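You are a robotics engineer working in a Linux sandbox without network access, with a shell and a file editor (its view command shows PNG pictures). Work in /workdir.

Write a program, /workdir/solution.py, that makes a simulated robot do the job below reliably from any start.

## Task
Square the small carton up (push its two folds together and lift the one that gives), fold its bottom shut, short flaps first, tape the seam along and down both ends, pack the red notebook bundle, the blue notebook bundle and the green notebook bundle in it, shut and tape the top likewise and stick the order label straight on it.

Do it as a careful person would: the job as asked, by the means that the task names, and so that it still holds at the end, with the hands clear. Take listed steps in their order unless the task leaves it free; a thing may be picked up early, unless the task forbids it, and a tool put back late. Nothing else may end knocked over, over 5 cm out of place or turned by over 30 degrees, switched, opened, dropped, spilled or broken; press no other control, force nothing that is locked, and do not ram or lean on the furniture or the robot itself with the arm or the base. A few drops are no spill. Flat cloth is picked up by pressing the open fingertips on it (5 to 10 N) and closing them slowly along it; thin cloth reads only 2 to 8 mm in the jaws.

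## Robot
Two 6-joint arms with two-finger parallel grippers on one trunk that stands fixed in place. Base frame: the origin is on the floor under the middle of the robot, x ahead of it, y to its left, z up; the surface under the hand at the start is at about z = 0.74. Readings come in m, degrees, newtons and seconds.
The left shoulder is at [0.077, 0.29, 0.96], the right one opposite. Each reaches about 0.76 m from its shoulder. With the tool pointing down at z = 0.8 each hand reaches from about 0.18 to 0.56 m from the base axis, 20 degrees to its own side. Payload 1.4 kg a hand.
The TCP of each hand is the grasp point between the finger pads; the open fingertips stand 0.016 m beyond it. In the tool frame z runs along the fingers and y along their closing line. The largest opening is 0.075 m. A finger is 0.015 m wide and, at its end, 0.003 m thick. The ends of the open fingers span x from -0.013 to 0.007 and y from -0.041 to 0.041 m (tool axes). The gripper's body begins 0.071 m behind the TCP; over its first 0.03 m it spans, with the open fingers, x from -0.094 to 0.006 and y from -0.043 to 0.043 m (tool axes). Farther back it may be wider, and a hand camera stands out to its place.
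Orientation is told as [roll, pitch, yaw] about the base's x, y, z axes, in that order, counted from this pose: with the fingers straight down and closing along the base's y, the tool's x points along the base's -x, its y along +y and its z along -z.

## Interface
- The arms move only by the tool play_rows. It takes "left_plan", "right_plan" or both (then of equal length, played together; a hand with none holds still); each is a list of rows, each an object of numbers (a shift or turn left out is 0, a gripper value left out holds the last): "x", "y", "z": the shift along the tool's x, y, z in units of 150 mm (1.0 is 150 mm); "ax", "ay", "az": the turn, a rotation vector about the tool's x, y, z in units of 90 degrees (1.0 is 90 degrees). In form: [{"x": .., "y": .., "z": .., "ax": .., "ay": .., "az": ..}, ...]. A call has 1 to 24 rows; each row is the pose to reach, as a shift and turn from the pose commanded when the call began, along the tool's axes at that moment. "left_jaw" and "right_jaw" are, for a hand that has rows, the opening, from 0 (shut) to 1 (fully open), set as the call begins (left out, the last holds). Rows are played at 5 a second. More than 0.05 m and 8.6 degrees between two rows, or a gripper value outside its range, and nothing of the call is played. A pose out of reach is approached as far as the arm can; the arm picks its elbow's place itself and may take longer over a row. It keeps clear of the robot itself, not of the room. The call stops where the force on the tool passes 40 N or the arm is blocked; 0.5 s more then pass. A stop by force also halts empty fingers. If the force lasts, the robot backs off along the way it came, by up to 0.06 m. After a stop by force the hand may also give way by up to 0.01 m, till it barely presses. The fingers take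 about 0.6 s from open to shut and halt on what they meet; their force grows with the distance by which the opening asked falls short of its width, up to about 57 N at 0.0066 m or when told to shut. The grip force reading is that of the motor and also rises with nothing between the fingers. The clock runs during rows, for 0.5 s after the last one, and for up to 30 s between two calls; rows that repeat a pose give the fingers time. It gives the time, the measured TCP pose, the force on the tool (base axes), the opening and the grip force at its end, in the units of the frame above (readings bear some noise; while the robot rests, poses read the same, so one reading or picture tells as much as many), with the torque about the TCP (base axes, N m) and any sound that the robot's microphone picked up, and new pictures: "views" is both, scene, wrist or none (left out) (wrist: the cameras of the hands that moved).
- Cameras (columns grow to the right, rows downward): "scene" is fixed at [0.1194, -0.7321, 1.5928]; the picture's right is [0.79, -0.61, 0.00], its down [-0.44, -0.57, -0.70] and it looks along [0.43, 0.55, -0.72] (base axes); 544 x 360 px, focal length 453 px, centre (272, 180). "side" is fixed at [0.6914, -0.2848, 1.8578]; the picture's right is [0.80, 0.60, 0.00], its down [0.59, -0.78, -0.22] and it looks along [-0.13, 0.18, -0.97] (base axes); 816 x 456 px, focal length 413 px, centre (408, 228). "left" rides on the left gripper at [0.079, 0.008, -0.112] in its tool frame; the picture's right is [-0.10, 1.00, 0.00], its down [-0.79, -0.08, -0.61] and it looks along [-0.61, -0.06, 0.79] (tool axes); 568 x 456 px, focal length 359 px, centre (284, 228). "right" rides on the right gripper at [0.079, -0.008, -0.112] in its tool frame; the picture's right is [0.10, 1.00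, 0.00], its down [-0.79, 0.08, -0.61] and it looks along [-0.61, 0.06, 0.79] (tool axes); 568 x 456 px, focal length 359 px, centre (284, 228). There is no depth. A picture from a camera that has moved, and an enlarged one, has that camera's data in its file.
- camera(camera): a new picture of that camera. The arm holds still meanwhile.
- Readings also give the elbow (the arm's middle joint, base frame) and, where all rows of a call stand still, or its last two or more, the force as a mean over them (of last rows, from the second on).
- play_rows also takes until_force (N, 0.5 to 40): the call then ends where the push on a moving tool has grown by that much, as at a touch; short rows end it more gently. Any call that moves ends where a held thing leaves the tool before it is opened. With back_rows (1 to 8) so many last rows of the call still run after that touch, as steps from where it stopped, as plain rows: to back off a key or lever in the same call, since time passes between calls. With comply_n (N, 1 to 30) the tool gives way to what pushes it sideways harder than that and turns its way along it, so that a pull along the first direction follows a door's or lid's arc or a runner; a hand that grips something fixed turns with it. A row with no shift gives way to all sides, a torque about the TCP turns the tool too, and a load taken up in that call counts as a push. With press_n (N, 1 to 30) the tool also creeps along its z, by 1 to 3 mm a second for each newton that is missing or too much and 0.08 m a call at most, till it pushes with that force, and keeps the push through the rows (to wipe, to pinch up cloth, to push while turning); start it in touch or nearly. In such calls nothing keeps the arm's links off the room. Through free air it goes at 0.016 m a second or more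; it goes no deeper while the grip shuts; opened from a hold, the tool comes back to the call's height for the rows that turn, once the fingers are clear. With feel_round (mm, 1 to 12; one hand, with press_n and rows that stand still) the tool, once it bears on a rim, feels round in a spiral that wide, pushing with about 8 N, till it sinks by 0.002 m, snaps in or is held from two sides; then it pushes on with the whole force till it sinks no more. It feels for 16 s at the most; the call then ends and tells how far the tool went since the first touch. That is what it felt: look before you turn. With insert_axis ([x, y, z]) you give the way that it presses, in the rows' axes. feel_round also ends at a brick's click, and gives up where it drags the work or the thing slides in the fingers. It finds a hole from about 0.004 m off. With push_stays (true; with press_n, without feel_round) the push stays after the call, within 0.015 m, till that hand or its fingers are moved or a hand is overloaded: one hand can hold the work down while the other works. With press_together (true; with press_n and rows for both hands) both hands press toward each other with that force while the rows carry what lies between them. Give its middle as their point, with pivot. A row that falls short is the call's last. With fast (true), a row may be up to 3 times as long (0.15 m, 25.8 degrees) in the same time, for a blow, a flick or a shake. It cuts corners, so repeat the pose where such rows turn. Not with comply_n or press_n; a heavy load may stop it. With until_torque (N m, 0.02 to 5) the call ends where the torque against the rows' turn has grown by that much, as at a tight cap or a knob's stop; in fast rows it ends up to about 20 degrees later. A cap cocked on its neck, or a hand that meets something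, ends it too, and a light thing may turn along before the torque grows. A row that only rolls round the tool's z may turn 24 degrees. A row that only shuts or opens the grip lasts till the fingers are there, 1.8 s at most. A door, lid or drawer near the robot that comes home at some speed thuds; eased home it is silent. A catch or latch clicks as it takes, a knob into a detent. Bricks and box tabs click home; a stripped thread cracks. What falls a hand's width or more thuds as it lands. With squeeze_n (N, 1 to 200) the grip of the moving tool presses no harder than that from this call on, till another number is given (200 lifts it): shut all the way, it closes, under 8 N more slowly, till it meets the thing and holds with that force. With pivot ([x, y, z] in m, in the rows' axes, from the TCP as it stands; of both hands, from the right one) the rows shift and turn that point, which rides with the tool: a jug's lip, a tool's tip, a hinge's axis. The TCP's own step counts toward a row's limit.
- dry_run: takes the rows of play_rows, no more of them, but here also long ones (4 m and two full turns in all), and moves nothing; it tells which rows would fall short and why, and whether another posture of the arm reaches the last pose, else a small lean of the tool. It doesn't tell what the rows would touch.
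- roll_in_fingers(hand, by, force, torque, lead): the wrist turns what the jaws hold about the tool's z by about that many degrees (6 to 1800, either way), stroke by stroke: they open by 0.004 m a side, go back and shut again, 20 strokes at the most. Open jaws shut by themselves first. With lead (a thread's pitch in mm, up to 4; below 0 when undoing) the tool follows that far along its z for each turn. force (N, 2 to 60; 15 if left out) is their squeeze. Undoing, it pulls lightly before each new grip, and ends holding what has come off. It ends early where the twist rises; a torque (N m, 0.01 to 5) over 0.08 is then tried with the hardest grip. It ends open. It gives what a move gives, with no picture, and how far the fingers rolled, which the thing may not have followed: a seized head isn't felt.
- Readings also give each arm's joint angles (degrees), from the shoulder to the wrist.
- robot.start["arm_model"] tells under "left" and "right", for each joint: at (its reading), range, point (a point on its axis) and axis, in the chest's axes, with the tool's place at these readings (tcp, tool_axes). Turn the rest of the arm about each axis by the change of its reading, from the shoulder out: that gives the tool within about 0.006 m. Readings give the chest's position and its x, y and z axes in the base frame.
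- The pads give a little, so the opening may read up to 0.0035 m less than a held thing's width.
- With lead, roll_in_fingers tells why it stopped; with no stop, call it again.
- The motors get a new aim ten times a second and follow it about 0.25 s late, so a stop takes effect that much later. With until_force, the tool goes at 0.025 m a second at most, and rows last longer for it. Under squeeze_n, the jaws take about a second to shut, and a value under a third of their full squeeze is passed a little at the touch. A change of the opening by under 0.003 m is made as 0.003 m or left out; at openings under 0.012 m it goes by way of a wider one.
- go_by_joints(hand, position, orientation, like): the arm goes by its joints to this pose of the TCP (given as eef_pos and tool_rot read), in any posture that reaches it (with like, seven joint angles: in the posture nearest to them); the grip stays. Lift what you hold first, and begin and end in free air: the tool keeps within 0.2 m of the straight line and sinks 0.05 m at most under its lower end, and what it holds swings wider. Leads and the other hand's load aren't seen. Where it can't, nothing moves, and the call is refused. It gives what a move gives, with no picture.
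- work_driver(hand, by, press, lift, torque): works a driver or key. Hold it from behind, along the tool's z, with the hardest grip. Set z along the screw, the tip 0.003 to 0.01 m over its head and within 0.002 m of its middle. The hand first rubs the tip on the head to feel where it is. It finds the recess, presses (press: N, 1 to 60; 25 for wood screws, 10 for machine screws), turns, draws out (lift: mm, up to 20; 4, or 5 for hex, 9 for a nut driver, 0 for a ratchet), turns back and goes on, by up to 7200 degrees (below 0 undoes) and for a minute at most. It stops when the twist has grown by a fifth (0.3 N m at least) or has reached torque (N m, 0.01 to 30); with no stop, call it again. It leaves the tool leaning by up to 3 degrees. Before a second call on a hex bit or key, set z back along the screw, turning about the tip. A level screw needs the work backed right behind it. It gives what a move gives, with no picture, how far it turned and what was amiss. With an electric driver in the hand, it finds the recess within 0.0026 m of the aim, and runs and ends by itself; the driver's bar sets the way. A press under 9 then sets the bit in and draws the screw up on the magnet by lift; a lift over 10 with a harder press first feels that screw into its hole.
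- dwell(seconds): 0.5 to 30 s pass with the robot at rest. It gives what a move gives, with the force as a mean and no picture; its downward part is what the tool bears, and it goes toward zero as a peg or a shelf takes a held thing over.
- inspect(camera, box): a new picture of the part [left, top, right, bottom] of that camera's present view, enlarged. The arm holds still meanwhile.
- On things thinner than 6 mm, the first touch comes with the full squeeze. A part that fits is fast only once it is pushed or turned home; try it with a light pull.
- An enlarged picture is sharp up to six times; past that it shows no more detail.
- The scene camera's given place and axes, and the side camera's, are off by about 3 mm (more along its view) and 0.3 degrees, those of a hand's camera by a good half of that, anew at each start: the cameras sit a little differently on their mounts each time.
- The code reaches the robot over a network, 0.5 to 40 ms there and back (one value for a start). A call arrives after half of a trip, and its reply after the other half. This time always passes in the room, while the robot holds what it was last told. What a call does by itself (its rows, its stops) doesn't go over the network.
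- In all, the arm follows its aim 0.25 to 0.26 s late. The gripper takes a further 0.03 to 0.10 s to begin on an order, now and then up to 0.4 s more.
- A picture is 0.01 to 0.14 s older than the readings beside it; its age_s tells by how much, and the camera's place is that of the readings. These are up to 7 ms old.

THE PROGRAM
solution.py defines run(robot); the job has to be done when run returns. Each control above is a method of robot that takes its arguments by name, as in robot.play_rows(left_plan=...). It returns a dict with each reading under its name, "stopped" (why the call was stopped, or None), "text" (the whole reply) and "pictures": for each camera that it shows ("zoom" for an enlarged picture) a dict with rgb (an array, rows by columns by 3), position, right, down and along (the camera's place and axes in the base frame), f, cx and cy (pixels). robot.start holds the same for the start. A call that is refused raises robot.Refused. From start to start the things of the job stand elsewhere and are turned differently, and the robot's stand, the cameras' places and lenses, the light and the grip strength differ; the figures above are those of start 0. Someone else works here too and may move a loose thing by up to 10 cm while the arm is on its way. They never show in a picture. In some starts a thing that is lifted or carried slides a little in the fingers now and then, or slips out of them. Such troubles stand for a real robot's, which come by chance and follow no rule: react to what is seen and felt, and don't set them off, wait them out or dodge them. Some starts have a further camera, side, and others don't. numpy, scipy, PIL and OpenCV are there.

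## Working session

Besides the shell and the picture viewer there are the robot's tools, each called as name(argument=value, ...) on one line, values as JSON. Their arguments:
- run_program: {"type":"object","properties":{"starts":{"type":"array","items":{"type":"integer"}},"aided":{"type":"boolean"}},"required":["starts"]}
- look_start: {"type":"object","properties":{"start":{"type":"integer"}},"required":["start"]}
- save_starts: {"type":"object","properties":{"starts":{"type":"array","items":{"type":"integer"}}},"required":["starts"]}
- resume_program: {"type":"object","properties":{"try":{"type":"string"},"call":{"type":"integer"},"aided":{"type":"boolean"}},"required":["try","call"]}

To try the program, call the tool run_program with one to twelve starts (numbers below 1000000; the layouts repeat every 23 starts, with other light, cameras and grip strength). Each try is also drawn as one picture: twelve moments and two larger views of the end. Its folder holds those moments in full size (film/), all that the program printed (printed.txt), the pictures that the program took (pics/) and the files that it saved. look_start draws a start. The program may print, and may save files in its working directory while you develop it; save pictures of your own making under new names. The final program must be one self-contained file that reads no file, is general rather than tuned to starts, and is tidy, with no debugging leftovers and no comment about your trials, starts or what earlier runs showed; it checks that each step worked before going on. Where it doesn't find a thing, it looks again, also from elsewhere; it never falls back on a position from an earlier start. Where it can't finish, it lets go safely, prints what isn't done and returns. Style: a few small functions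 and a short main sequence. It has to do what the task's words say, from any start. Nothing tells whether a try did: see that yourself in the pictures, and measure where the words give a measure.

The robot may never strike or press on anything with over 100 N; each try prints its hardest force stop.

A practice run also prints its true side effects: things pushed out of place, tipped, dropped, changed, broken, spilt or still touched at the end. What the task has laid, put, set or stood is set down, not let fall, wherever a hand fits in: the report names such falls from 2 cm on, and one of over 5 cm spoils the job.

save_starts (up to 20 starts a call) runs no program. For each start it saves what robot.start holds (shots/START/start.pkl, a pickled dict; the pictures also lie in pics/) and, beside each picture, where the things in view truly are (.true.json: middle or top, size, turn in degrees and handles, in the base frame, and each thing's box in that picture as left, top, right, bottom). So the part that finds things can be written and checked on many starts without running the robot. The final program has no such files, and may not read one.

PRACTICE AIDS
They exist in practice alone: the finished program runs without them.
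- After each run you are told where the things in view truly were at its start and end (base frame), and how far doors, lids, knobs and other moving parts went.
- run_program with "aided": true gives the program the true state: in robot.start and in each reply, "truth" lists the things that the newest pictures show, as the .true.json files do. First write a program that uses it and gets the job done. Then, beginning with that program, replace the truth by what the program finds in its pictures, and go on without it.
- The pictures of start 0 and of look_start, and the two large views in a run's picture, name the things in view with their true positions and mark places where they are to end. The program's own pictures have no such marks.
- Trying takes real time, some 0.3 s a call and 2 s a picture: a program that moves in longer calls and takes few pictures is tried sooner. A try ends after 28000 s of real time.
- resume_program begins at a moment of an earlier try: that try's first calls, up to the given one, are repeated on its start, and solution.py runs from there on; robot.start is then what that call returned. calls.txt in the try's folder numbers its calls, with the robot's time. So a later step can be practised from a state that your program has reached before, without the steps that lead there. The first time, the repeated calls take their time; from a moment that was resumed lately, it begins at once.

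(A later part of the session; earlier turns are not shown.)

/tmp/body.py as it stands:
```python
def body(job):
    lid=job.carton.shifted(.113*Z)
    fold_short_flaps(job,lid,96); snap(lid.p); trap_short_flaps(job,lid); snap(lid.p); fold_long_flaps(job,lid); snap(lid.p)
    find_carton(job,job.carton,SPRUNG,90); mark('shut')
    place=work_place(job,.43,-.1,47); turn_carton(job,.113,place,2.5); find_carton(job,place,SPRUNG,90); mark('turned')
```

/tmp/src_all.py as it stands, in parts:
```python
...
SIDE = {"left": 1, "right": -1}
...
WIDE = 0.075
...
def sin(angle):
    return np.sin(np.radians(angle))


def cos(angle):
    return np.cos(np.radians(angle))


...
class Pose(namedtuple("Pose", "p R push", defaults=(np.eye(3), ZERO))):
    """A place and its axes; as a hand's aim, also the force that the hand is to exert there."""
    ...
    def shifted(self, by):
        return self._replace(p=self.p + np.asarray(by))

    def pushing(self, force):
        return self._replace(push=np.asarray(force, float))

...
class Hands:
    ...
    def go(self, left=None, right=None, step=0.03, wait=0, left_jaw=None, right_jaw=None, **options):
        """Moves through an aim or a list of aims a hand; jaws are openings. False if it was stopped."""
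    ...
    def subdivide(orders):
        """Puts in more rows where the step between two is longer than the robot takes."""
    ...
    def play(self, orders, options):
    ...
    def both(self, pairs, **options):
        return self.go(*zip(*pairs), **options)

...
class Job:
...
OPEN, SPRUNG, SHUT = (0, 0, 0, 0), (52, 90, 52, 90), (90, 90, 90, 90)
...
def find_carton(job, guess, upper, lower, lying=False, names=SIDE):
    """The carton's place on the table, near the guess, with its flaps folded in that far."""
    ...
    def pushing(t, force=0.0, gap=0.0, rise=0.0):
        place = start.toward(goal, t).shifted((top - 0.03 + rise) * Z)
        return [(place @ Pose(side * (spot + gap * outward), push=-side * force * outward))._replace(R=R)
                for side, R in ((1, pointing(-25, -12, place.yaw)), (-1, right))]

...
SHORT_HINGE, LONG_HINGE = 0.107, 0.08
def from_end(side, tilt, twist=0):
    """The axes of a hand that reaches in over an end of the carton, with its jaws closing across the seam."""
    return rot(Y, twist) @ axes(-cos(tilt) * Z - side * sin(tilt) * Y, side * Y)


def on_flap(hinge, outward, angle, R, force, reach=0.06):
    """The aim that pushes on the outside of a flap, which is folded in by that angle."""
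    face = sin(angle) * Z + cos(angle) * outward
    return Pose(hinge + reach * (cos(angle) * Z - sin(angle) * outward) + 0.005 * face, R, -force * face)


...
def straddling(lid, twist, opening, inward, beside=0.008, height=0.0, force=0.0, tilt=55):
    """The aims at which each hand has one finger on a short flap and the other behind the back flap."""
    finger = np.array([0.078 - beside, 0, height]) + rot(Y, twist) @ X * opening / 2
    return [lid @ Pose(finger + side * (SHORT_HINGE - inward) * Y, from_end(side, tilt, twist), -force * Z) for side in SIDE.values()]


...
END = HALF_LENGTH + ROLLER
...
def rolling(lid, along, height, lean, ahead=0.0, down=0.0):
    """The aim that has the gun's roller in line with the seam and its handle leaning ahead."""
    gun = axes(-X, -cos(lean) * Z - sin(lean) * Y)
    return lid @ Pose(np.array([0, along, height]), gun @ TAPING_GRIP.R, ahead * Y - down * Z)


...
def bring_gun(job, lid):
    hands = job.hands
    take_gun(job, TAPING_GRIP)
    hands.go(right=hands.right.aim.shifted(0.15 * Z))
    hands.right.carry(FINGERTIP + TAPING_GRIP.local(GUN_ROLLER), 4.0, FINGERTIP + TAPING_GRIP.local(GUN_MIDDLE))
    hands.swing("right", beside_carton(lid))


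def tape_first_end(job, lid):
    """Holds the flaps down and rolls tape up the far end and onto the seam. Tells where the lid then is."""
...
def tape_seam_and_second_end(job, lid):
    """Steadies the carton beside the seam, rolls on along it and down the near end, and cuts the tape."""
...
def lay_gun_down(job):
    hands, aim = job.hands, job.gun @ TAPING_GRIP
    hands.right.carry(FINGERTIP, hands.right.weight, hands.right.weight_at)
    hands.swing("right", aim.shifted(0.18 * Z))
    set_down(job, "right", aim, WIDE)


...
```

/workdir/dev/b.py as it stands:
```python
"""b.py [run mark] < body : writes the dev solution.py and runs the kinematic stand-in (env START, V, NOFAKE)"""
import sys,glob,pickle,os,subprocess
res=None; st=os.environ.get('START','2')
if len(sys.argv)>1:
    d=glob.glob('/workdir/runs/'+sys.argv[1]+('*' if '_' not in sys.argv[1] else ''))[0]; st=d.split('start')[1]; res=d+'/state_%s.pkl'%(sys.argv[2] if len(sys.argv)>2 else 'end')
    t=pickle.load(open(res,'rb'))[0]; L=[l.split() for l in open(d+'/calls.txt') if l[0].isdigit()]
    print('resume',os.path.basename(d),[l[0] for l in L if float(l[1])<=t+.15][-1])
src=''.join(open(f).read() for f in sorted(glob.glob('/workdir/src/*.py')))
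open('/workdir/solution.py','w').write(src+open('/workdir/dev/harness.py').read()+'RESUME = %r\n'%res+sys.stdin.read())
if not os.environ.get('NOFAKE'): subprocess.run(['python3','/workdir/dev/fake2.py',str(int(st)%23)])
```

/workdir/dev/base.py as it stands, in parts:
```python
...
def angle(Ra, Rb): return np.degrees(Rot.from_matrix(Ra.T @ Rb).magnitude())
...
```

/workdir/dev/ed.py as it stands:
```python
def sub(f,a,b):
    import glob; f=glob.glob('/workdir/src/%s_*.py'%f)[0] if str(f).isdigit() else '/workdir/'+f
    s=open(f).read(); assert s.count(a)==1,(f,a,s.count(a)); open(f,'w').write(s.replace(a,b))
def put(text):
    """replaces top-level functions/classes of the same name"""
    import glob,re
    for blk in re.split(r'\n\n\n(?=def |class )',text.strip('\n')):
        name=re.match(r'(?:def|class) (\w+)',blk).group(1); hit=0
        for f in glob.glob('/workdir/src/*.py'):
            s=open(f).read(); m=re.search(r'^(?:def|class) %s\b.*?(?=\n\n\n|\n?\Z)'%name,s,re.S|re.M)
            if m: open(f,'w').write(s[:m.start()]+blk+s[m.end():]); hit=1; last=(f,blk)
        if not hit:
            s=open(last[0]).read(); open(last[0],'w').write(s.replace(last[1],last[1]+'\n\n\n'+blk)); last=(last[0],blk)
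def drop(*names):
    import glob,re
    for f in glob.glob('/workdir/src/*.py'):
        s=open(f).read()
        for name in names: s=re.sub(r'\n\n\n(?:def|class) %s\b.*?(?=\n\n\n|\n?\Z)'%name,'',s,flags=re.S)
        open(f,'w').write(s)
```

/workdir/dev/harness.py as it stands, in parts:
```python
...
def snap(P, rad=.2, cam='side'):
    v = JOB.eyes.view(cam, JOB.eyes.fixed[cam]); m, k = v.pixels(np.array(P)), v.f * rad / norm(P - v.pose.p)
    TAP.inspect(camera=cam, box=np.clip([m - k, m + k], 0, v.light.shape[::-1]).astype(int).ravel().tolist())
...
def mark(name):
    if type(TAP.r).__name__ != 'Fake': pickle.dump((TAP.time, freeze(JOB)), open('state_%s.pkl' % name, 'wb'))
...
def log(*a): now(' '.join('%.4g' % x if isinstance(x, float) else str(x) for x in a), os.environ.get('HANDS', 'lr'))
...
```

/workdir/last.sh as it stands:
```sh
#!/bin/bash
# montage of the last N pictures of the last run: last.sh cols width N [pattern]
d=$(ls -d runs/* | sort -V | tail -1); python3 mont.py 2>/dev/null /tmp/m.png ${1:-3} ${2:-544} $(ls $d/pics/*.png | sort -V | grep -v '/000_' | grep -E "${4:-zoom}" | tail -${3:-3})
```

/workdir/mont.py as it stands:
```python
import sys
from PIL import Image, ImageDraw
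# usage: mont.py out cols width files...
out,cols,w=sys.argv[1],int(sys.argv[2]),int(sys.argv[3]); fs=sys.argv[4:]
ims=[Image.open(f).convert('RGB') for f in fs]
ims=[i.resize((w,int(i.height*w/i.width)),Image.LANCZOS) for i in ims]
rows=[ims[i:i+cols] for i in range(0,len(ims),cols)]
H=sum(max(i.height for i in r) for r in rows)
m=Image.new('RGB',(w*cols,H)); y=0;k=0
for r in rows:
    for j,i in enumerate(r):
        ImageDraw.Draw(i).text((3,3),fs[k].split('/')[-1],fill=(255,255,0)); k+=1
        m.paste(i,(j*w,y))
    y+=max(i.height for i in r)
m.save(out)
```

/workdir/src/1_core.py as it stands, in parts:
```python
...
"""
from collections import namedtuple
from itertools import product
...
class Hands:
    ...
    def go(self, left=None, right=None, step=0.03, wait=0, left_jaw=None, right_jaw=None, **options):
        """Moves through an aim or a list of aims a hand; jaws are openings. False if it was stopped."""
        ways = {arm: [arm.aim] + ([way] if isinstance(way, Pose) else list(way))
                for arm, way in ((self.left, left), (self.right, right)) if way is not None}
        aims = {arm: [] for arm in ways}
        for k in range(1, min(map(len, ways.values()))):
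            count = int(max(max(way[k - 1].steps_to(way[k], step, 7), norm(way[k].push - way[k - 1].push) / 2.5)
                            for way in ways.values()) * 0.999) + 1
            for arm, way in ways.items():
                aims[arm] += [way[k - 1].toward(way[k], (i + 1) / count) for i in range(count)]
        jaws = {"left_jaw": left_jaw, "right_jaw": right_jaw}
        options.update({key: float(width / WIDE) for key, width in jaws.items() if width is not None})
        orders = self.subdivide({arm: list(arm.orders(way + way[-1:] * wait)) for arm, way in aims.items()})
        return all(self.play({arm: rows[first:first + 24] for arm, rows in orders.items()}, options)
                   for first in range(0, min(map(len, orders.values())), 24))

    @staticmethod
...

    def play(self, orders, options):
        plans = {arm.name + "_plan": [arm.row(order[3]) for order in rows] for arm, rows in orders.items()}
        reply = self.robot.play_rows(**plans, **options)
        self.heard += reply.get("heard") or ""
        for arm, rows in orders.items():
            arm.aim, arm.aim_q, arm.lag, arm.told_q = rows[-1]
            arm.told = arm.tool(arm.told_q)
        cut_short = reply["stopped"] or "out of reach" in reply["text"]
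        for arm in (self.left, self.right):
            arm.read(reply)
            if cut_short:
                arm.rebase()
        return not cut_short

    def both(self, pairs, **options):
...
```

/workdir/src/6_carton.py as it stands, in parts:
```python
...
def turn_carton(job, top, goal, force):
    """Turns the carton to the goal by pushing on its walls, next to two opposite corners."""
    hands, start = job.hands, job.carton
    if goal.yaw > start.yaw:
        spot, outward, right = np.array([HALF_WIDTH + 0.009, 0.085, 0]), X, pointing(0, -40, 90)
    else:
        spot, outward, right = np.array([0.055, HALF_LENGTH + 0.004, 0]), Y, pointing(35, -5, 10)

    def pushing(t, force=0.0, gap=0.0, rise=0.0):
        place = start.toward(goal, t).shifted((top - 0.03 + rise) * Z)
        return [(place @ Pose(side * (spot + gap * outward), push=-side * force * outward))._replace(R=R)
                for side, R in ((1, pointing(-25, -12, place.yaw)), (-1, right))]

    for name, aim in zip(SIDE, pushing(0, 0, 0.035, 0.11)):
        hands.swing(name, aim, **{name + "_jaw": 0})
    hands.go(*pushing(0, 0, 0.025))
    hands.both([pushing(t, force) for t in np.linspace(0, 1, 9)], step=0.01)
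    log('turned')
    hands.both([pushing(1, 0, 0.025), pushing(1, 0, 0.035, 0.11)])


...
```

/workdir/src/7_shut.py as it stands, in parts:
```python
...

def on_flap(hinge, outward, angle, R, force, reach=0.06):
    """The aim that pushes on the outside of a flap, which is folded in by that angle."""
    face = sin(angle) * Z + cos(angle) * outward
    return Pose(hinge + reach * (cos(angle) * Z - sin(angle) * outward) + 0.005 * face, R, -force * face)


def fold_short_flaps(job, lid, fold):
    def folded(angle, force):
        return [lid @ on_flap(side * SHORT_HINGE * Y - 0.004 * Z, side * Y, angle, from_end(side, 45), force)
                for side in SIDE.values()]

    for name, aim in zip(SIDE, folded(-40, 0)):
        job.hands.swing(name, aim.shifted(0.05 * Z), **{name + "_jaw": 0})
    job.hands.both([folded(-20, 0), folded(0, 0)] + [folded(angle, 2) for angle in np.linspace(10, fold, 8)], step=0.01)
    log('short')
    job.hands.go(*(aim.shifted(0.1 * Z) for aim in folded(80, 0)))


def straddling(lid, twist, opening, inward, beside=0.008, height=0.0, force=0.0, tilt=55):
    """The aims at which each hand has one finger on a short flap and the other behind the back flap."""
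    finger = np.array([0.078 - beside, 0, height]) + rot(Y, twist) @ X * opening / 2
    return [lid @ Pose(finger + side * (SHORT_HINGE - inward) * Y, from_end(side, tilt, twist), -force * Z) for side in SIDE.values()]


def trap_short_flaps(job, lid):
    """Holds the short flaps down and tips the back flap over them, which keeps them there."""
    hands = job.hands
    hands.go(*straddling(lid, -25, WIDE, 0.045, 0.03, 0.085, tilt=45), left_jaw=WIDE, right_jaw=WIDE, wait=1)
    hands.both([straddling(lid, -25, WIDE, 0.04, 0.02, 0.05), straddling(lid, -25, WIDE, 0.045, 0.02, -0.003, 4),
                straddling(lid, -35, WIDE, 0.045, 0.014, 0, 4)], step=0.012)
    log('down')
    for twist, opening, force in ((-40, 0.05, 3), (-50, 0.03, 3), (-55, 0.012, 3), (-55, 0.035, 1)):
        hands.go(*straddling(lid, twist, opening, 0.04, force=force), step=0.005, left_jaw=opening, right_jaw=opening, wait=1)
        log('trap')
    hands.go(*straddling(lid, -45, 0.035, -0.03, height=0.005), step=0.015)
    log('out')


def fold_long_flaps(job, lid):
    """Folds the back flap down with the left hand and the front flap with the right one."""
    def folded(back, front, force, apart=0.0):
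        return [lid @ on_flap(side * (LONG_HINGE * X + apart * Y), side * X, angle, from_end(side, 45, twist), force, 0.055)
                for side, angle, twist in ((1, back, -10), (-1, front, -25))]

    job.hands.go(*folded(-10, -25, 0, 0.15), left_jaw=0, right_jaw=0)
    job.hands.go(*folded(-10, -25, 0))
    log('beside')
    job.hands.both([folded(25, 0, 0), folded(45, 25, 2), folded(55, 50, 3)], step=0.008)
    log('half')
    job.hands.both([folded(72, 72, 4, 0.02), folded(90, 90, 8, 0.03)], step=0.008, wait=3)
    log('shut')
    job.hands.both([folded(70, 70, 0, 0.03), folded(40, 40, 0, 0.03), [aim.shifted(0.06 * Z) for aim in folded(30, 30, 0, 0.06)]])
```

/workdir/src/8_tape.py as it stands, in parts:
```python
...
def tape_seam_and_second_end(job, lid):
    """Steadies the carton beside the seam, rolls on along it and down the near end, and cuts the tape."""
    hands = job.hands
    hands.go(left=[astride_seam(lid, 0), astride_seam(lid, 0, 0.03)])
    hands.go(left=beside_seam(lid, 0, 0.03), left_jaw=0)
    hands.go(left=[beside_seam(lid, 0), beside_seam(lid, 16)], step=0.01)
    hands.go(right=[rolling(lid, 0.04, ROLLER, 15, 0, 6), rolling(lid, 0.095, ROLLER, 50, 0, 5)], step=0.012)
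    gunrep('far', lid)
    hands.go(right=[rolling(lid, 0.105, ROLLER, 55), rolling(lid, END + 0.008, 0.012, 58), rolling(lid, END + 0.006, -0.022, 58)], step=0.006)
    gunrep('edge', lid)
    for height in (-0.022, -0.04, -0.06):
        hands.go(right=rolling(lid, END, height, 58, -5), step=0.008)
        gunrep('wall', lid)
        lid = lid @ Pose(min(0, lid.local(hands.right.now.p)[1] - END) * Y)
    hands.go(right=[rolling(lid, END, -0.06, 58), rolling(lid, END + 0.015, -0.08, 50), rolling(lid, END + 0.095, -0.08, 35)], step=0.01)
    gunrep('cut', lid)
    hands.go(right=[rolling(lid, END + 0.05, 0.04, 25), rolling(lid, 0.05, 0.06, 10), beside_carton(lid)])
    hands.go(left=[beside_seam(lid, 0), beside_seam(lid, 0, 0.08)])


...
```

resume_program(try="065_start5", call=449, aided=true)

```text
start 5: the program ran to its end; ended at 728 s after 36 calls; force stops 1, the hardest at 46 N; side effects: none; picture: runs/067_start5/film.png
truly, at the start (base frame, m): small carton middle [0.47, -0.159, 0.742], turned -86.0 degrees; notebook bundle middle [0.351, 0.031, 0.786], turned 10.0 degrees; small carton inside top [0.421, -0.162, 0.823], turned -86.0 degrees; notebook bundle middle [0.39, 0.181, 0.786], turned -175.0 degrees; notebook bundle middle [0.502, 0.194, 0.786], turned -68.0 degrees; order label middle [0.552, 0.049, 0.815], turned -72.0 degrees; small carton left bottom flap middle [0.376, -0.135, 0.748], turned to 0.0 degrees (shut 90.0, open 0.0); small carton front bottom flap middle [0.374, -0.166, 0.742], turned to 0.0 degrees (shut 90.0, open 0.0); small carton left wall middle [0.468, -0.129, 0.748], turned to 2.0 degrees (shut 90.0, open 0.0); small carton back bottom flap middle [0.385, -0.325, 0.751], turned to 0.0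 degrees (shut 90.0, open 0.0); small carton right bottom flap middle [0.391, -0.355, 0.745], turned to -0.0 degrees (shut 90.0, open 0.0); small carton left top flap middle [0.56, -0.122, 0.748], turned to 0.0 degrees (shut 90.0, open 0.0); small carton back wall middle [0.482, -0.318, 0.751], turned to 178.0 degrees (shut 90.0, open 0.0); small carton front top flap middle [0.566, -0.152, 0.742], turned to 0.0 degrees (shut 90.0, open 0.0); small carton right wall middle [0.484, -0.348, 0.745], turned to 2.0 degrees (shut 90.0, open 0.0); label feeder middle [0.576, 0.057, 0.777], turned -72.0 degrees
truly, at the end (base frame, m): small carton middle [0.447, -0.017, 0.797], turned -24.0 degrees; notebook bundle middle [0.472, -0.117, 0.793], turned 156.0 degrees; notebook bundle middle [0.413, -0.099, 0.79], turned -22.0 degrees; notebook bundle middle [0.363, -0.071, 0.793], turned -23.0 degrees; order label middle [0.552, 0.049, 0.815], turned -72.0 degrees; small carton back top flap middle [0.386, -0.167, 0.894], turned to 1.5 degrees (shut 90.0, open 0.0); small carton front top flap middle [0.442, -0.029, 0.891], turned to 20.0 degrees (shut 90.0, open 0.0); small carton left top flap middle [0.352, -0.062, 0.851], turned to 87.8 degrees (shut 90.0, open 0.0); small carton left wall middle [0.314, -0.046, 0.797], turned to 87.9 degrees (shut 90.0, open 0.0); small carton back wall middle [0.385, -0.168, 0.797], turned to 92.1 degrees (shut 90.0, open 0.0); small carton right top flap middle [0.482, -0.123, 0.858], turned to 76.9 degrees (shut 90.0, open 0.0); small carton left bottom flap middle [0.352, -0.062, 0.745], turned to 89.7 degrees (shut 90.0, open 0.0); small carton right wall middle [0.518, -0.138, 0.797], turned to 87.9 degrees (shut 90.0, open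 0.0); small carton back bottom flap middle [0.402, -0.131, 0.742], turned to 90.0 degrees (shut 90.0, open 0.0); label feeder middle [0.576, 0.057, 0.777], turned -72.0 degrees; small carton right bottom flap middle [0.481, -0.123, 0.745], turned to 89.7 degrees (shut 90.0, open 0.0)
truly, parts that move: small carton left bottom flap turns from 90 (shut) to 0 (open) degrees: 0 at the start, 0 to 89.8 on the way, 89.7 at the end; small carton front bottom flap turns from 90 (shut) to 0 (open) degrees: 0 at the start, 0 to 90.1 on the way, 90 at the end; small carton left wall turns from 90 (shut) to 0 (open) degrees: 2 at the start, 2 to 89.2 on the way, 87.9 at the end; small carton back bottom flap turns from 90 (shut) to 0 (open) degrees: 0 at the start, 0 to 90.1 on the way, 90 at the end; small carton right bottom flap turns from 90 (shut) to 0 (open) degrees: -0 at the start, -0 to 89.9 on the way, 89.7 at the end; small carton left top flap turns from 90 (shut) to 0 (open) degrees: 0 at the start, 0 to 95.6 on the way, 87.8 at the end; small carton back wall turns from 90 (shut) to 0 (open) degrees: 178 at the start, 90.8 to 178 on the way, 92.1 at the end; small carton front top flap turns from 90 (shut) to 0 (open) degrees: 0 at the start, 0 to 48.4 on the way, 20 at the end
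e[-6.  1. -1.] F[ 1. -3.  7.]
trap kbf=90 fbf=90 ftf=9 lbf=89 ltf=94 lw=89 rbf=89 rtf=85 [ 0.379 -0.041  0.797] (-1.0, 90) l [0.47  0.019 0.872] e[ 1. -5.  3.] F[ 5. -2.  2.] r [ 0.466 -0.106  0.876] e[2. 5. 7.] F[ 1. -0.  6.]
trap fbf=90 ftf=22 lbf=89 ltf=86 lw=88 rbf=89 rtf=78 [ 0.379 -0.041  0.799] (-1.0, 91) l [0.465 0.019 0.88 ] e[ 5. -5. 15.] F[ 5. -1. 12.] r [ 0.461 -0.104  0.881] e[ 7.  6. 16.] F[ 2.  0. 13.]
  NOTE 688 stopped in row 3 (left hand) the held thing left the tool; the commanded pose is now the measured one
trap fbf=90 ftf=48 lbf=89 ltf=88 lw=87 rbf=89 rtf=85 [ 0.381 -0.041  0.797] (-2.0, 90) l [0.457 0.021 0.868] e[0. 0. 0.] F[ 1. -1.  0.] r [ 0.451 -0.105  0.869] e[0. 0. 0.] F[2. 0. 1.]
trap fbf=90 ftf=32 lbf=89 ltf=88 lw=87 rbf=89 rtf=83 [ 0.38  -0.041  0.797] (-2.0, 90) l [0.463 0.022 0.873] e[ 3. -1.  6.] F[-1. -1.  0.] r [ 0.458 -0.107  0.875] e[3. 3. 8.] F[-2.  1.  0.]
out fbf=90 ftf=19 lbf=89 ltf=88 lw=87 rbf=89 rtf=76 [ 0.38  -0.04   0.797] (-1.0, 90) l [0.463 0.096 0.865] e[-2.  2. -5.] F[-2. -1. -3.] r [ 0.45  -0.181  0.864] e[-4. -1. -6.] F[ 0.  2. -4.]
beside kbf=90 ftf=19 lbf=89 ltf=88 lw=87 rbf=89 rtf=76 [ 0.38  -0.04   0.797] (-1.0, 90) l [ 0.468 -0.043  0.9  ] e[-4.  0. -6.] F[-6.  4. -0.] r [ 0.268 -0.038  0.896] e[-1. -3. -5.] F[-2. -4. -2.]
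half kbf=90 ftf=20 lbf=89 ltf=87 lw=87 rbf=89 rtf=76 [ 0.387 -0.04   0.797] (3.0, 90) l [ 0.463 -0.039  0.912] e[48.  3. 24.] F[13. -0.  6.] r [ 0.305 -0.041  0.879] e[-31.  -3. -13.] F[-16.  -2.   9.]
  NOTE 699 stopped in row 9 (right hand) the force on the tool passed its limit at 46 N (the readings are from after the stop); the commanded pose is n
shut kbf=90 ftf=20 lbf=89 ltf=87 lw=87 rbf=89 rtf=76 [ 0.398 -0.035  0.797] (8.0, 90) l [ 0.476 -0.034  0.927] e[0. 0. 0.] F[-1.  3.  3.] r [ 0.311 -0.037  0.877] e[0. 0. 0.] F[ 0. -0.  3.]
  NOTE 704 left hand out of reach, approached as far as the arm can row 9 (row 9: joint 4 at its end (1 is at the shoulder); short by 0.006 m and 1.0 degrees)
  find_carton 707s (0.375 -0.034 22.8) skew 1.2 sure 0.86 true [ 0.378 -0.036  0.797] [23.0] kbf=90 fbf=90 ftf=20 lbf=89 ltf=88 lw=87 rbf=89 rtf=77
turned kbf=90 fbf=90 ftf=20 lbf=89 ltf=87 lw=87 rbf=89 rtf=76 [ 0.416 -0.092  0.797] (66.0, 90) l [0.41  0.021 0.816] e[-21.  -4.  -7.] F[-4.  7.  0.] r [ 0.441 -0.217  0.831] e[12.  9.  8.] F[-5.  2. -1.]
  find_carton 728s (0.415 -0.094 66.0) skew 3.0 sure 0.86 true [ 0.416 -0.092  0.797] [66.0] kbf=90 ftf=20 lbf=89 ltf=87 lw=87 rbf=89 rtf=76
```

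```bash
cd /workdir && ./last.sh 4 400 8
```

```text
(no output)
```

View /tmp/m.png

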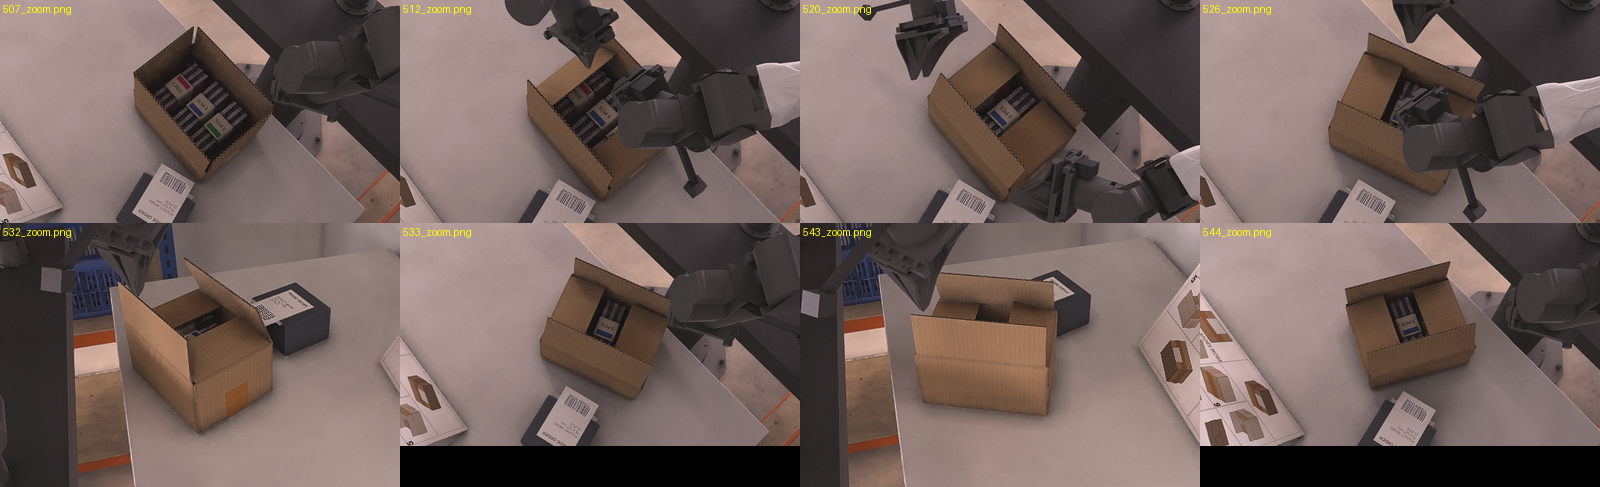

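```bash
cd /workdir && python3 - <<'E'
import sys; sys.path.insert(0,'dev')
from ed import *
put('''
def trap_short_flaps(job, lid):
    """Holds the short flaps down and tips the back flap over them; the right hand keeps it there."""
    hands = job.hands
    hands.go(*straddling(lid, -25, WIDE, 0.045, 0.03, 0.085, tilt=45), left_jaw=WIDE, right_jaw=WIDE, wait=1)
    hands.both([straddling(lid, -25, WIDE, 0.04, 0.02, 0.05), straddling(lid, -25, WIDE, 0.045, 0.02, -0.003, 4),
                straddling(lid, -35, WIDE, 0.045, 0.014, 0, 6)], step=0.012)
    log('down')
    for twist, opening, inward in ((-40, 0.05, 0.04), (-50, 0.03, 0.035), (-55, 0.01, 0.03)):
        hands.go(*straddling(lid, twist, opening, inward, force=7), step=0.005, left_jaw=opening, right_jaw=opening, wait=1)
        log('trap')
    hands.go(left=straddling(lid, -50, 0.03, 0.03, force=2)[0], left_jaw=0.03, wait=1)
    hands.go(left=straddling(lid, -45, 0.03, -0.04)[0], step=0.015)
    log('out')


def fold_long_flaps(job, lid):
    """The left hand takes over the back flap and presses it down; then the right hand folds the front flap."""
    hands = job.hands

    def folded(side, angle, force=0.0, along=0.03):
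        return lid @ on_flap(side * (LONG_HINGE * X + along * Y), side * X, angle, from_end(side, 45, 10 * side - 15), force, 0.055)

    hands.go(left=[folded(1, 15, along=0.15), folded(1, 15)], left_jaw=0)
    hands.go(left=folded(1, 52, 2), step=0.008)
    log('over')
    hands.go(right=straddling(lid, -55, 0.025, 0.03, force=1)[1], right_jaw=0.025, wait=1)
    hands.go(right=straddling(lid, -55, 0.025, -0.04)[1], step=0.015)
    log('out')
    hands.go(left=[folded(1, 70, 4), folded(1, 90, 10)], step=0.008)
    log('back')
    hands.go(right=[folded(-1, -25, along=0.15), folded(-1, -25, along=0)], right_jaw=0)
    hands.go(right=[folded(-1, angle, 3, 0) for angle in (0, 25, 50)] + [folded(-1, 70, 4), folded(-1, 90, 8)], step=0.008, wait=3)
    log('shut')
    hands.both([[folded(side, angle).shifted(up * Z) for side in SIDE.values()] for angle, up in ((70, 0), (40, 0), (30, 0.06))])
''')
sub(1,'''        orders = self.subdivide({arm: list(arm.orders(way + way[-1:] * wait)) for arm, way in aims.items()})
        return all(self.play({arm: rows[first:first + 24] for arm, rows in orders.items()}, options)
                   for first in range(0, min(map(len, orders.values())), 24))
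''','''        orders = {arm: list(arm.orders(way + way[-1:] * wait)) for arm, way in aims.items()}
        while all(orders.values()):
            orders = self.subdivide(orders)
            played = self.play({arm: rows[:24] for arm, rows in orders.items()}, options)
            if played is None:
                return False
            orders = {arm: rows[played:] for arm, rows in orders.items()}
        return True
''')
sub(1,'''    def play(self, orders, options):
''','''    def play(self, orders, options):
        """Tells how many rows are done; nothing if the arms cannot go on."""
''')
sub(1,'''        return not cut_short
''','''        if not cut_short:
            return len(rows)
        if "left the tool" in reply["text"]:
            return int(re.search(r"stopped in row (\\d+)", reply["text"])[1]) - 1
''')
sub(1,"from collections import namedtuple","import re\nfrom collections import namedtuple")
E
python3 dev/b.py 065 < /tmp/body.py; grep -h "stopped" runs/*/printed.txt | cut -c1-110 | sed 's/[0-9]\+/N/g' | sort | uniq -c | sort -rn | head -20
```

```text
fake 5 t=67
resume 065_start5 449
      8   STOPPED stopped in row N (right hand): the force on the tool passed its limit at N N (the readings are from
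      7   NOTE stopped in row N (right hand) the force on the tool passed its limit at N N (the readings are from aft
      3   STOPPED stopped in row N (left hand): the force on the tool passed its limit at N N (the readings are from
      2 dict_keys(['stopped', 'text', 'time', 'left_eef_pos', 'left_tool_rot', 'left_force', 'left_wrist_torque', 'lef
      2 dict_keys(['stopped', 'text', 'taken', 'truth', 'pictures']) taken N.N
      2   STOPPED stopped in row N (right hand): the arm was blocked; the commanded pose is now the measured one
      2   NOTE N stopped in row N (right hand) the held thing left the tool; the commanded pose is now the measured 
      2   NOTE N stopped in row N (right hand) the force on the tool passed its limit at N N (the readings are fro
      1 {'stopped': None, 'text': 'right hand would fall short: row N (row N: the arm would meet the other arm; short 
      1 {'stopped': None, 'text': 'right hand would fall short: row N (row N: joint N at its end (N is at the shoulder
      1 {'stopped': None, 'text': 'every row is in reach', 'every row is in reach': '', 'truth': [{'name': 'small cart
      1   STOPPED stopped in row N (right hand): the force on the tool passed its limit at N N (the readings are fro
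      1   STOPPED stopped in row N (left hand): the force on the tool passed its limit at N N (the readings are from 
      1   NOTE N stopped in row N (right hand) the force on the tool passed its limit at N N (the readings are from
      1   NOTE N stopped in row N (left hand) the held thing left the tool; the commanded pose is now the measured o
      1   NOTE N stopped in row N (left hand) the arm was blocked (hand on something outside); the commanded pose is
```

resume_program(try="065_start5", call=449, aided=true)

```text
start 5: the program ran to its end; ended at 739 s after 40 calls; force stops 0; side effects: none; picture: runs/068_start5/film.png
truly, at the start (base frame, m): small carton middle [0.47, -0.159, 0.742], turned -86.0 degrees; notebook bundle middle [0.351, 0.031, 0.786], turned 10.0 degrees; small carton inside top [0.421, -0.162, 0.823], turned -86.0 degrees; notebook bundle middle [0.39, 0.181, 0.786], turned -175.0 degrees; notebook bundle middle [0.502, 0.194, 0.786], turned -68.0 degrees; order label middle [0.552, 0.049, 0.815], turned -72.0 degrees; small carton left bottom flap middle [0.376, -0.135, 0.748], turned to 0.0 degrees (shut 90.0, open 0.0); small carton front bottom flap middle [0.374, -0.166, 0.742], turned to 0.0 degrees (shut 90.0, open 0.0); small carton left wall middle [0.468, -0.129, 0.748], turned to 2.0 degrees (shut 90.0, open 0.0); small carton back bottom flap middle [0.385, -0.325, 0.751], turned to 0.0 degrees (shut 90.0, open 0.0); small carton right bottom flap middle [0.391, -0.355, 0.745], turned to -0.0 degrees (shut 90.0, open 0.0); small carton left top flap middle [0.56, -0.122, 0.748], turned to 0.0 degrees (shut 90.0, open 0.0); small carton back wall middle [0.482, -0.318, 0.751], turned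 to 178.0 degrees (shut 90.0, open 0.0); small carton front top flap middle [0.566, -0.152, 0.742], turned to 0.0 degrees (shut 90.0, open 0.0); small carton right wall middle [0.484, -0.348, 0.745], turned to 2.0 degrees (shut 90.0, open 0.0); label feeder middle [0.576, 0.057, 0.777], turned -72.0 degrees
truly, at the end (base frame, m): small carton middle [0.456, -0.03, 0.797], turned -34.0 degrees; notebook bundle middle [0.462, -0.131, 0.793], turned 146.0 degrees; notebook bundle middle [0.408, -0.102, 0.79], turned -32.0 degrees; notebook bundle middle [0.363, -0.068, 0.793], turned -34.0 degrees; order label middle [0.552, 0.049, 0.815], turned -72.0 degrees; small carton front top flap middle [0.442, -0.051, 0.885], turned to 37.9 degrees (shut 90.0, open 0.0); small carton back top flap middle [0.383, -0.143, 0.881], turned to 45.7 degrees (shut 90.0, open 0.0); small carton left top flap middle [0.352, -0.059, 0.851], turned to 86.8 degrees (shut 90.0, open 0.0); small carton left wall middle [0.318, -0.036, 0.797], turned to 89.2 degrees (shut 90.0, open 0.0); small carton back wall middle [0.366, -0.167, 0.797], turned to 90.8 degrees (shut 90.0, open 0.0); small carton right top flap middle [0.47, -0.139, 0.851], turned to 87.4 degrees (shut 90.0, open 0.0); small carton left bottom flap middle [0.352, -0.059, 0.745], turned to 89.7 degrees (shut 90.0, open 0.0); small carton right wall middle [0.504, -0.161, 0.797], turned to 89.2 degrees (shut 90.0, open 0.0); small carton back bottom flap middle [0.389, -0.133, 0.742], turned to 90.0 degrees (shut 90.0, open 0.0); label feeder middle [0.576, 0.057, 0.777], turned -72.0 degrees; small carton right bottom flap middle [0.47, -0.139, 0.745], turned to 89.7 degrees (shut 90.0, open 0.0)
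truly, parts that move: small carton left bottom flap turns from 90 (shut) to 0 (open) degrees: 0 at the start, 0 to 89.8 on the way, 89.7 at the end; small carton front bottom flap turns from 90 (shut) to 0 (open) degrees: 0 at the start, 0 to 90.1 on the way, 90.1 at the end; small carton left wall turns from 90 (shut) to 0 (open) degrees: 2 at the start, 2 to 89.2 on the way, 89.2 at the end; small carton back bottom flap turns from 90 (shut) to 0 (open) degrees: 0 at the start, 0 to 90.1 on the way, 90 at the end; small carton right bottom flap turns from 90 (shut) to 0 (open) degrees: -0 at the start, -0 to 89.9 on the way, 89.7 at the end; small carton left top flap turns from 90 (shut) to 0 (open) degrees: 0 at the start, 0 to 95.7 on the way, 86.8 at the end; small carton back wall turns from 90 (shut) to 0 (open) degrees: 178 at the start, 90.8 to 178 on the way, 90.8 at the end; small carton front top flap turns from 90 (shut) to 0 (open) degrees: 0 at the start, 0 to 75.2 on the way, 37.9 at the end
short kbf=90 fbf=90 lbf=89 ltf=95 lw=89 rbf=89 rtf=95 [ 0.379 -0.041  0.797] (-1.0, 90) l [0.388 0.004 0.853] e[ 9. -3.  6.] F[0. 1. 5.] r [ 0.382 -0.085  0.852] e[6. 2. 4.] F[4. 0. 6.]
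down fbf=90 lbf=89 ltf=95 lw=89 rbf=89 rtf=95 [ 0.379 -0.041  0.797] (-1.0, 90) l [0.475 0.018 0.879] e[ 0. -0.  4.] F[4. 1. 7.] r [ 0.464 -0.104  0.875] e[-6.  2.  1.] F[ 0. -5. 10.]
trap fbf=90 ftf=12 lbf=89 ltf=95 lw=89 rbf=89 rtf=91 [ 0.379 -0.041  0.797] (-1.0, 90) l [0.468 0.019 0.875] e[-1. -4.  5.] F[2. 0. 8.] r [ 0.465 -0.106  0.875] e[1. 5. 6.] F[ 1.  1. 10.]
trap fbf=90 ftf=34 lbf=89 ltf=95 lw=89 rbf=89 rtf=91 [ 0.378 -0.041  0.797] (-1.0, 90) l [0.463 0.023 0.87 ] e[ 3. -6.  5.] F[ 2. -1.  8.] r [ 0.459 -0.11   0.87 ] e[5. 5. 5.] F[3. 2. 7.]
trap kbf=90 fbf=90 ftf=53 lbf=89 ltf=94 lw=89 rbf=89 rtf=91 [ 0.376 -0.041  0.797] (-2.0, 90) l [0.455 0.027 0.863] e[ 2. -7.  6.] F[ 3. -4.  8.] r [ 0.449 -0.115  0.861] e[2. 5. 4.] F[4. 4. 8.]
out fbf=90 ftf=53 lbf=89 ltf=87 lw=89 rbf=89 rtf=91 [ 0.376 -0.041  0.797] (-2.0, 90) l [0.465 0.103 0.861] e[ 1. -1. -2.] F[-0. -2. -4.] r [ 0.45  -0.115  0.862] e[2. 5. 4.] F[2. 4. 8.]
over kbf=90 ftf=53 lbf=89 ltf=87 lw=89 rbf=89 rtf=91 [ 0.376 -0.041  0.797] (-2.0, 90) l [ 0.424 -0.012  0.892] e[ 6. -1.  1.] F[ 6. -1.  2.] r [ 0.45  -0.115  0.862] e[2. 5. 4.] F[2. 3. 8.]
out kbf=90 ftf=47 lbf=89 ltf=87 lw=89 rbf=89 rtf=86 [ 0.376 -0.041  0.797] (-2.0, 90) l [ 0.428 -0.014  0.894] e[ 9. -2.  3.] F[ 6. -1.  2.] r [ 0.45  -0.19   0.865] e[ 2. -0.  2.] F[-0.  2. -5.]
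back kbf=90 ftf=62 lbf=89 ltf=88 lw=89 rbf=89 rtf=87 [ 0.376 -0.041  0.797] (-2.0, 90) l [ 0.438 -0.02   0.879] e[34. -9. 21.] F[ 2.  1. 14.] r [ 0.451 -0.191  0.865] e[ 2. -1.  2.] F[-0.  2. -3.]
shut kbf=90 ktf=90 ftf=75 lbf=89 ltf=90 lw=89 rbf=89 rtf=90 [ 0.376 -0.041  0.797] (-2.0, 90) l [ 0.435 -0.02   0.873] e[32. -9. 15.] F[ 2. -0. 12.] r [ 0.353 -0.06   0.865] e[1. 9. 7.] F[-4. -1. 13.]
  find_carton 717s (0.375 -0.040 -2.0) skew 1.8 sure 0.95 true [ 0.376 -0.041  0.797] [-2.0] kbf=90 ktf=45 ftf=38 lbf=89 ltf=86 lw=89 rbf=89 rtf=87
turned kbf=90 ktf=45 ftf=37 lbf=89 ltf=86 lw=89 rbf=89 rtf=87 [ 0.411 -0.099  0.797] (56.0, 90) l [0.422 0.017 0.821] e[-9. -9. -2.] F[ 2.  0. -1.] r [ 0.431 -0.218  0.827] e[2. 7. 4.] F[-6. -0.  0.]
  find_carton 739s (0.410 -0.098 56.5) skew 2.0 sure 0.94 true [ 0.411 -0.099  0.797] [56.0] kbf=90 ktf=45 ftf=37 lbf=89 ltf=86 lw=89 rbf=89 rtf=87
```

```bash
cd /workdir && cut -c1-220 runs/068_start5/printed.txt | head -4; ./last.sh 4 400 8
```

```text
short kbf=90 fbf=90 lbf=89 ltf=95 lw=89 rbf=89 rtf=95 [ 0.379 -0.041  0.797] (-1.0, 90) l [0.388 0.004 0.853] e[ 9. -3.  6.] F[0. 1. 5.] r [ 0.382 -0.085  0.852] e[6. 2. 4.] F[4. 0. 6.]
down fbf=90 lbf=89 ltf=95 lw=89 rbf=89 rtf=95 [ 0.379 -0.041  0.797] (-1.0, 90) l [0.475 0.018 0.879] e[ 0. -0.  4.] F[4. 1. 7.] r [ 0.464 -0.104  0.875] e[-6.  2.  1.] F[ 0. -5. 10.]
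trap fbf=90 ftf=12 lbf=89 ltf=95 lw=89 rbf=89 rtf=91 [ 0.379 -0.041  0.797] (-1.0, 90) l [0.468 0.019 0.875] e[-1. -4.  5.] F[2. 0. 8.] r [ 0.465 -0.106  0.875] e[1. 5. 6.] F[ 1.  1. 10.]
trap fbf=90 ftf=34 lbf=89 ltf=95 lw=89 rbf=89 rtf=91 [ 0.378 -0.041  0.797] (-1.0, 90) l [0.463 0.023 0.87 ] e[ 3. -6.  5.] F[ 2. -1.  8.] r [ 0.459 -0.11   0.87 ] e[5. 5. 5.] F[3. 2. 7.]
```

View /tmp/m.png

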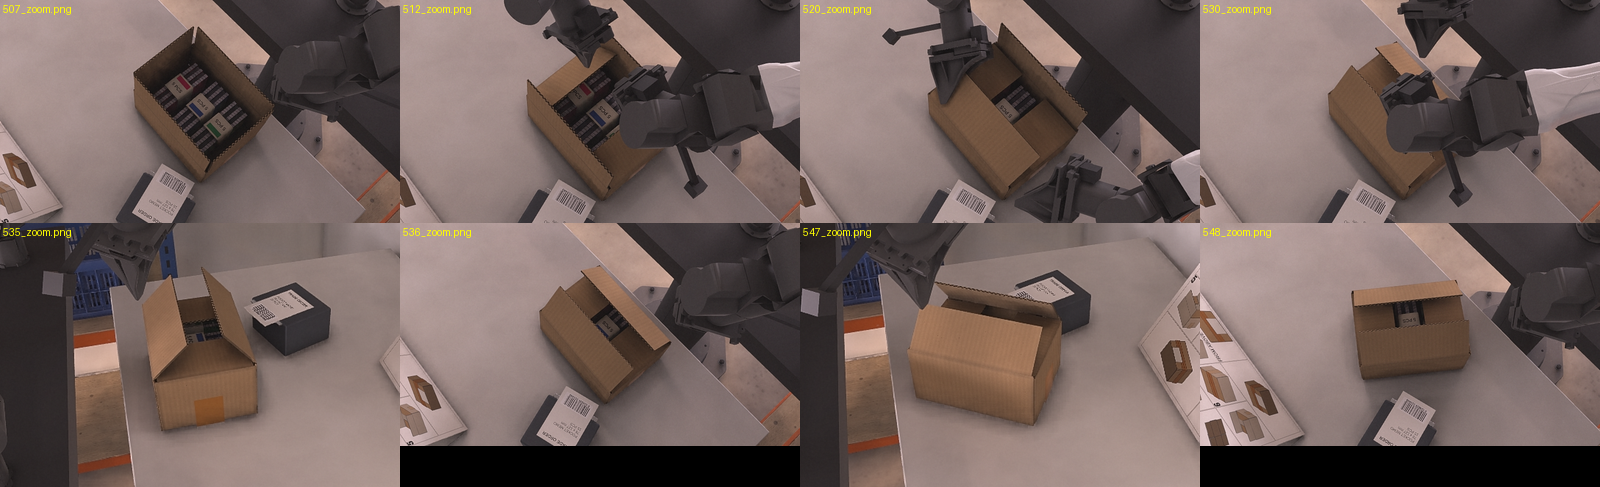

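```bash
cd /workdir && python3 - <<'E'
import sys; sys.path.insert(0,'dev')
from ed import *
put('''
def on_flap(hinge, outward, angle, R, force, reach=0.06):
    """The aim that pushes on the outside of a flap, which is folded in by that angle."""
    face, to_tip = sin(angle) * Z + cos(angle) * outward, cos(angle) * Z - sin(angle) * outward
    return Pose(hinge + reach * to_tip + 0.005 * face, R, -force * face)


def fold_long_flaps(job, lid):
    """While the right hand holds the back flap, the left one presses the front flap down; then the back flap follows."""
    hands = job.hands

    def pinch(twist, opening, inward, force):
        return straddling(lid, twist, opening, inward, height=0.003, force=force, tilt=78)[1]

    def front(x, z, ahead=0.0, down=0.0, y=-0.01):
        return (lid @ Pose(np.array([x, y, z]), from_end(1, 30, -35), ahead * X - down * Z),
                pinch(-55, 0.004, 0.02, 0).pushing(-ahead * lid.R[:, 0]))

    def back(angle, force=0.0, y=-0.04):
        return lid @ on_flap(LONG_HINGE * X + y * Y, X, angle, from_end(-1, 52), force, 0.068)

    hands.go(right=pinch(-55, 0.01, 0.02, 4))
    hands.go(right=pinch(-55, 0.004, 0.02, 4), right_jaw=0, wait=1)
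    log('pinch', hands.right.width)
    hands.go(left=[front(-0.04, 0.065, y=0.16)[0], front(-0.11, 0.065, y=0.15)[0], front(-0.11, 0.065)[0]], left_jaw=0)
    hands.both([front(-0.07, 0.067, 2), front(-0.035, 0.065, 3, 2), front(-0.005, 0.048, 2.5, 3),
                front(-0.008, 0.025, 1, 4, 0.01), front(-0.025, 0, 0, 10, 0.03)], step=0.01)
    log('front')
    hands.go(right=pinch(-50, 0.03, 0.02, 2), right_jaw=0.03, wait=1)
    hands.go(right=pinch(-45, 0.03, -0.04, 0), step=0.015)
    log('out')
    hands.go(right=[back(0, y=-0.14), back(0)], right_jaw=0)
    hands.go(right=[back(angle, 4) for angle in (20, 35, 50, 65, 78)] + [back(90, 8)], step=0.008, wait=15)
    log('shut')
    hands.both([(front(-0.03, 0.04, y=0.03)[0], back(65)), (front(-0.06, 0.07, y=0.03)[0], back(30))])
    hands.go(hands.left.aim.shifted(0.06 * Z), hands.right.aim.shifted(0.06 * Z))
''')
sub(6,"HALF_WIDTH + 0.009, 0.085","HALF_WIDTH + 0.0115, 0.085")
E
sed -i 's/place,2.5)/place,1.2)/' /tmp/body.py; python3 dev/b.py 065 < /tmp/body.py
```

```text
fake 5 t=74
resume 065_start5 449
```

```bash
cd /workdir && cat >> /tmp/body.py <<'E'
    lid=job.carton.shifted(.115*Z); bring_gun(job,lid); mark('gun'); lid=tape_first_end(job,lid); snap(lid.p); tape_seam_and_second_end(job,lid); lay_gun_down(job)
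    find_carton(job,job.carton,SHUT,90)
E
python3 dev/b.py 065 < /tmp/body.py
```

```text
fake 5 t=172
    body right tape_seam_and_second_end 15.1 [1255] 
    gun table tape_seam_and_second_end -11.7 [1255] 
resume 065_start5 449
```

```bash
cd /workdir && python3 - <<'E'
import sys; sys.path.insert(0,'dev')
from ed import *
sub(8,"rolling(lid, END + 0.015, -0.08, 50), rolling(lid, END + 0.095, -0.08, 35)","rolling(lid, END + 0.015, -0.075, 50), rolling(lid, END + 0.095, -0.075, 15)")
sub(8,"rolling(lid, END + 0.05, 0.04, 25)","rolling(lid, END + 0.06, 0.04, 15)")
E
python3 dev/b.py 065 < /tmp/body.py
```

```text
fake 5 t=172
    body right tape_seam_and_second_end 10.1 [1255] 
    gun table tape_seam_and_second_end -16.7 [1255] 
resume 065_start5 449
```

```bash
cd /workdir && python3 - <<'E'
import sys; sys.path.insert(0,'dev')
from ed import *
sub(8," rolling(lid, END + 0.095, -0.075, 15)]","\n                    rolling(lid @ Pose(0.045 * X), END + 0.085, -0.075, 20)]")
sub(8,"rolling(lid, END + 0.06, 0.04, 15)","rolling(lid @ Pose(0.03 * X), END + 0.05, 0.04, 15)")
E
python3 dev/b.py 065 < /tmp/body.py
```

```text
fake 5 t=173
    body right tape_seam_and_second_end 10.1 [1255] 
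    gun table tape_seam_and_second_end -16.7 [1255] 
    gun left tape_seam_and_second_end -7.03 [1255] 
resume 065_start5 449
```

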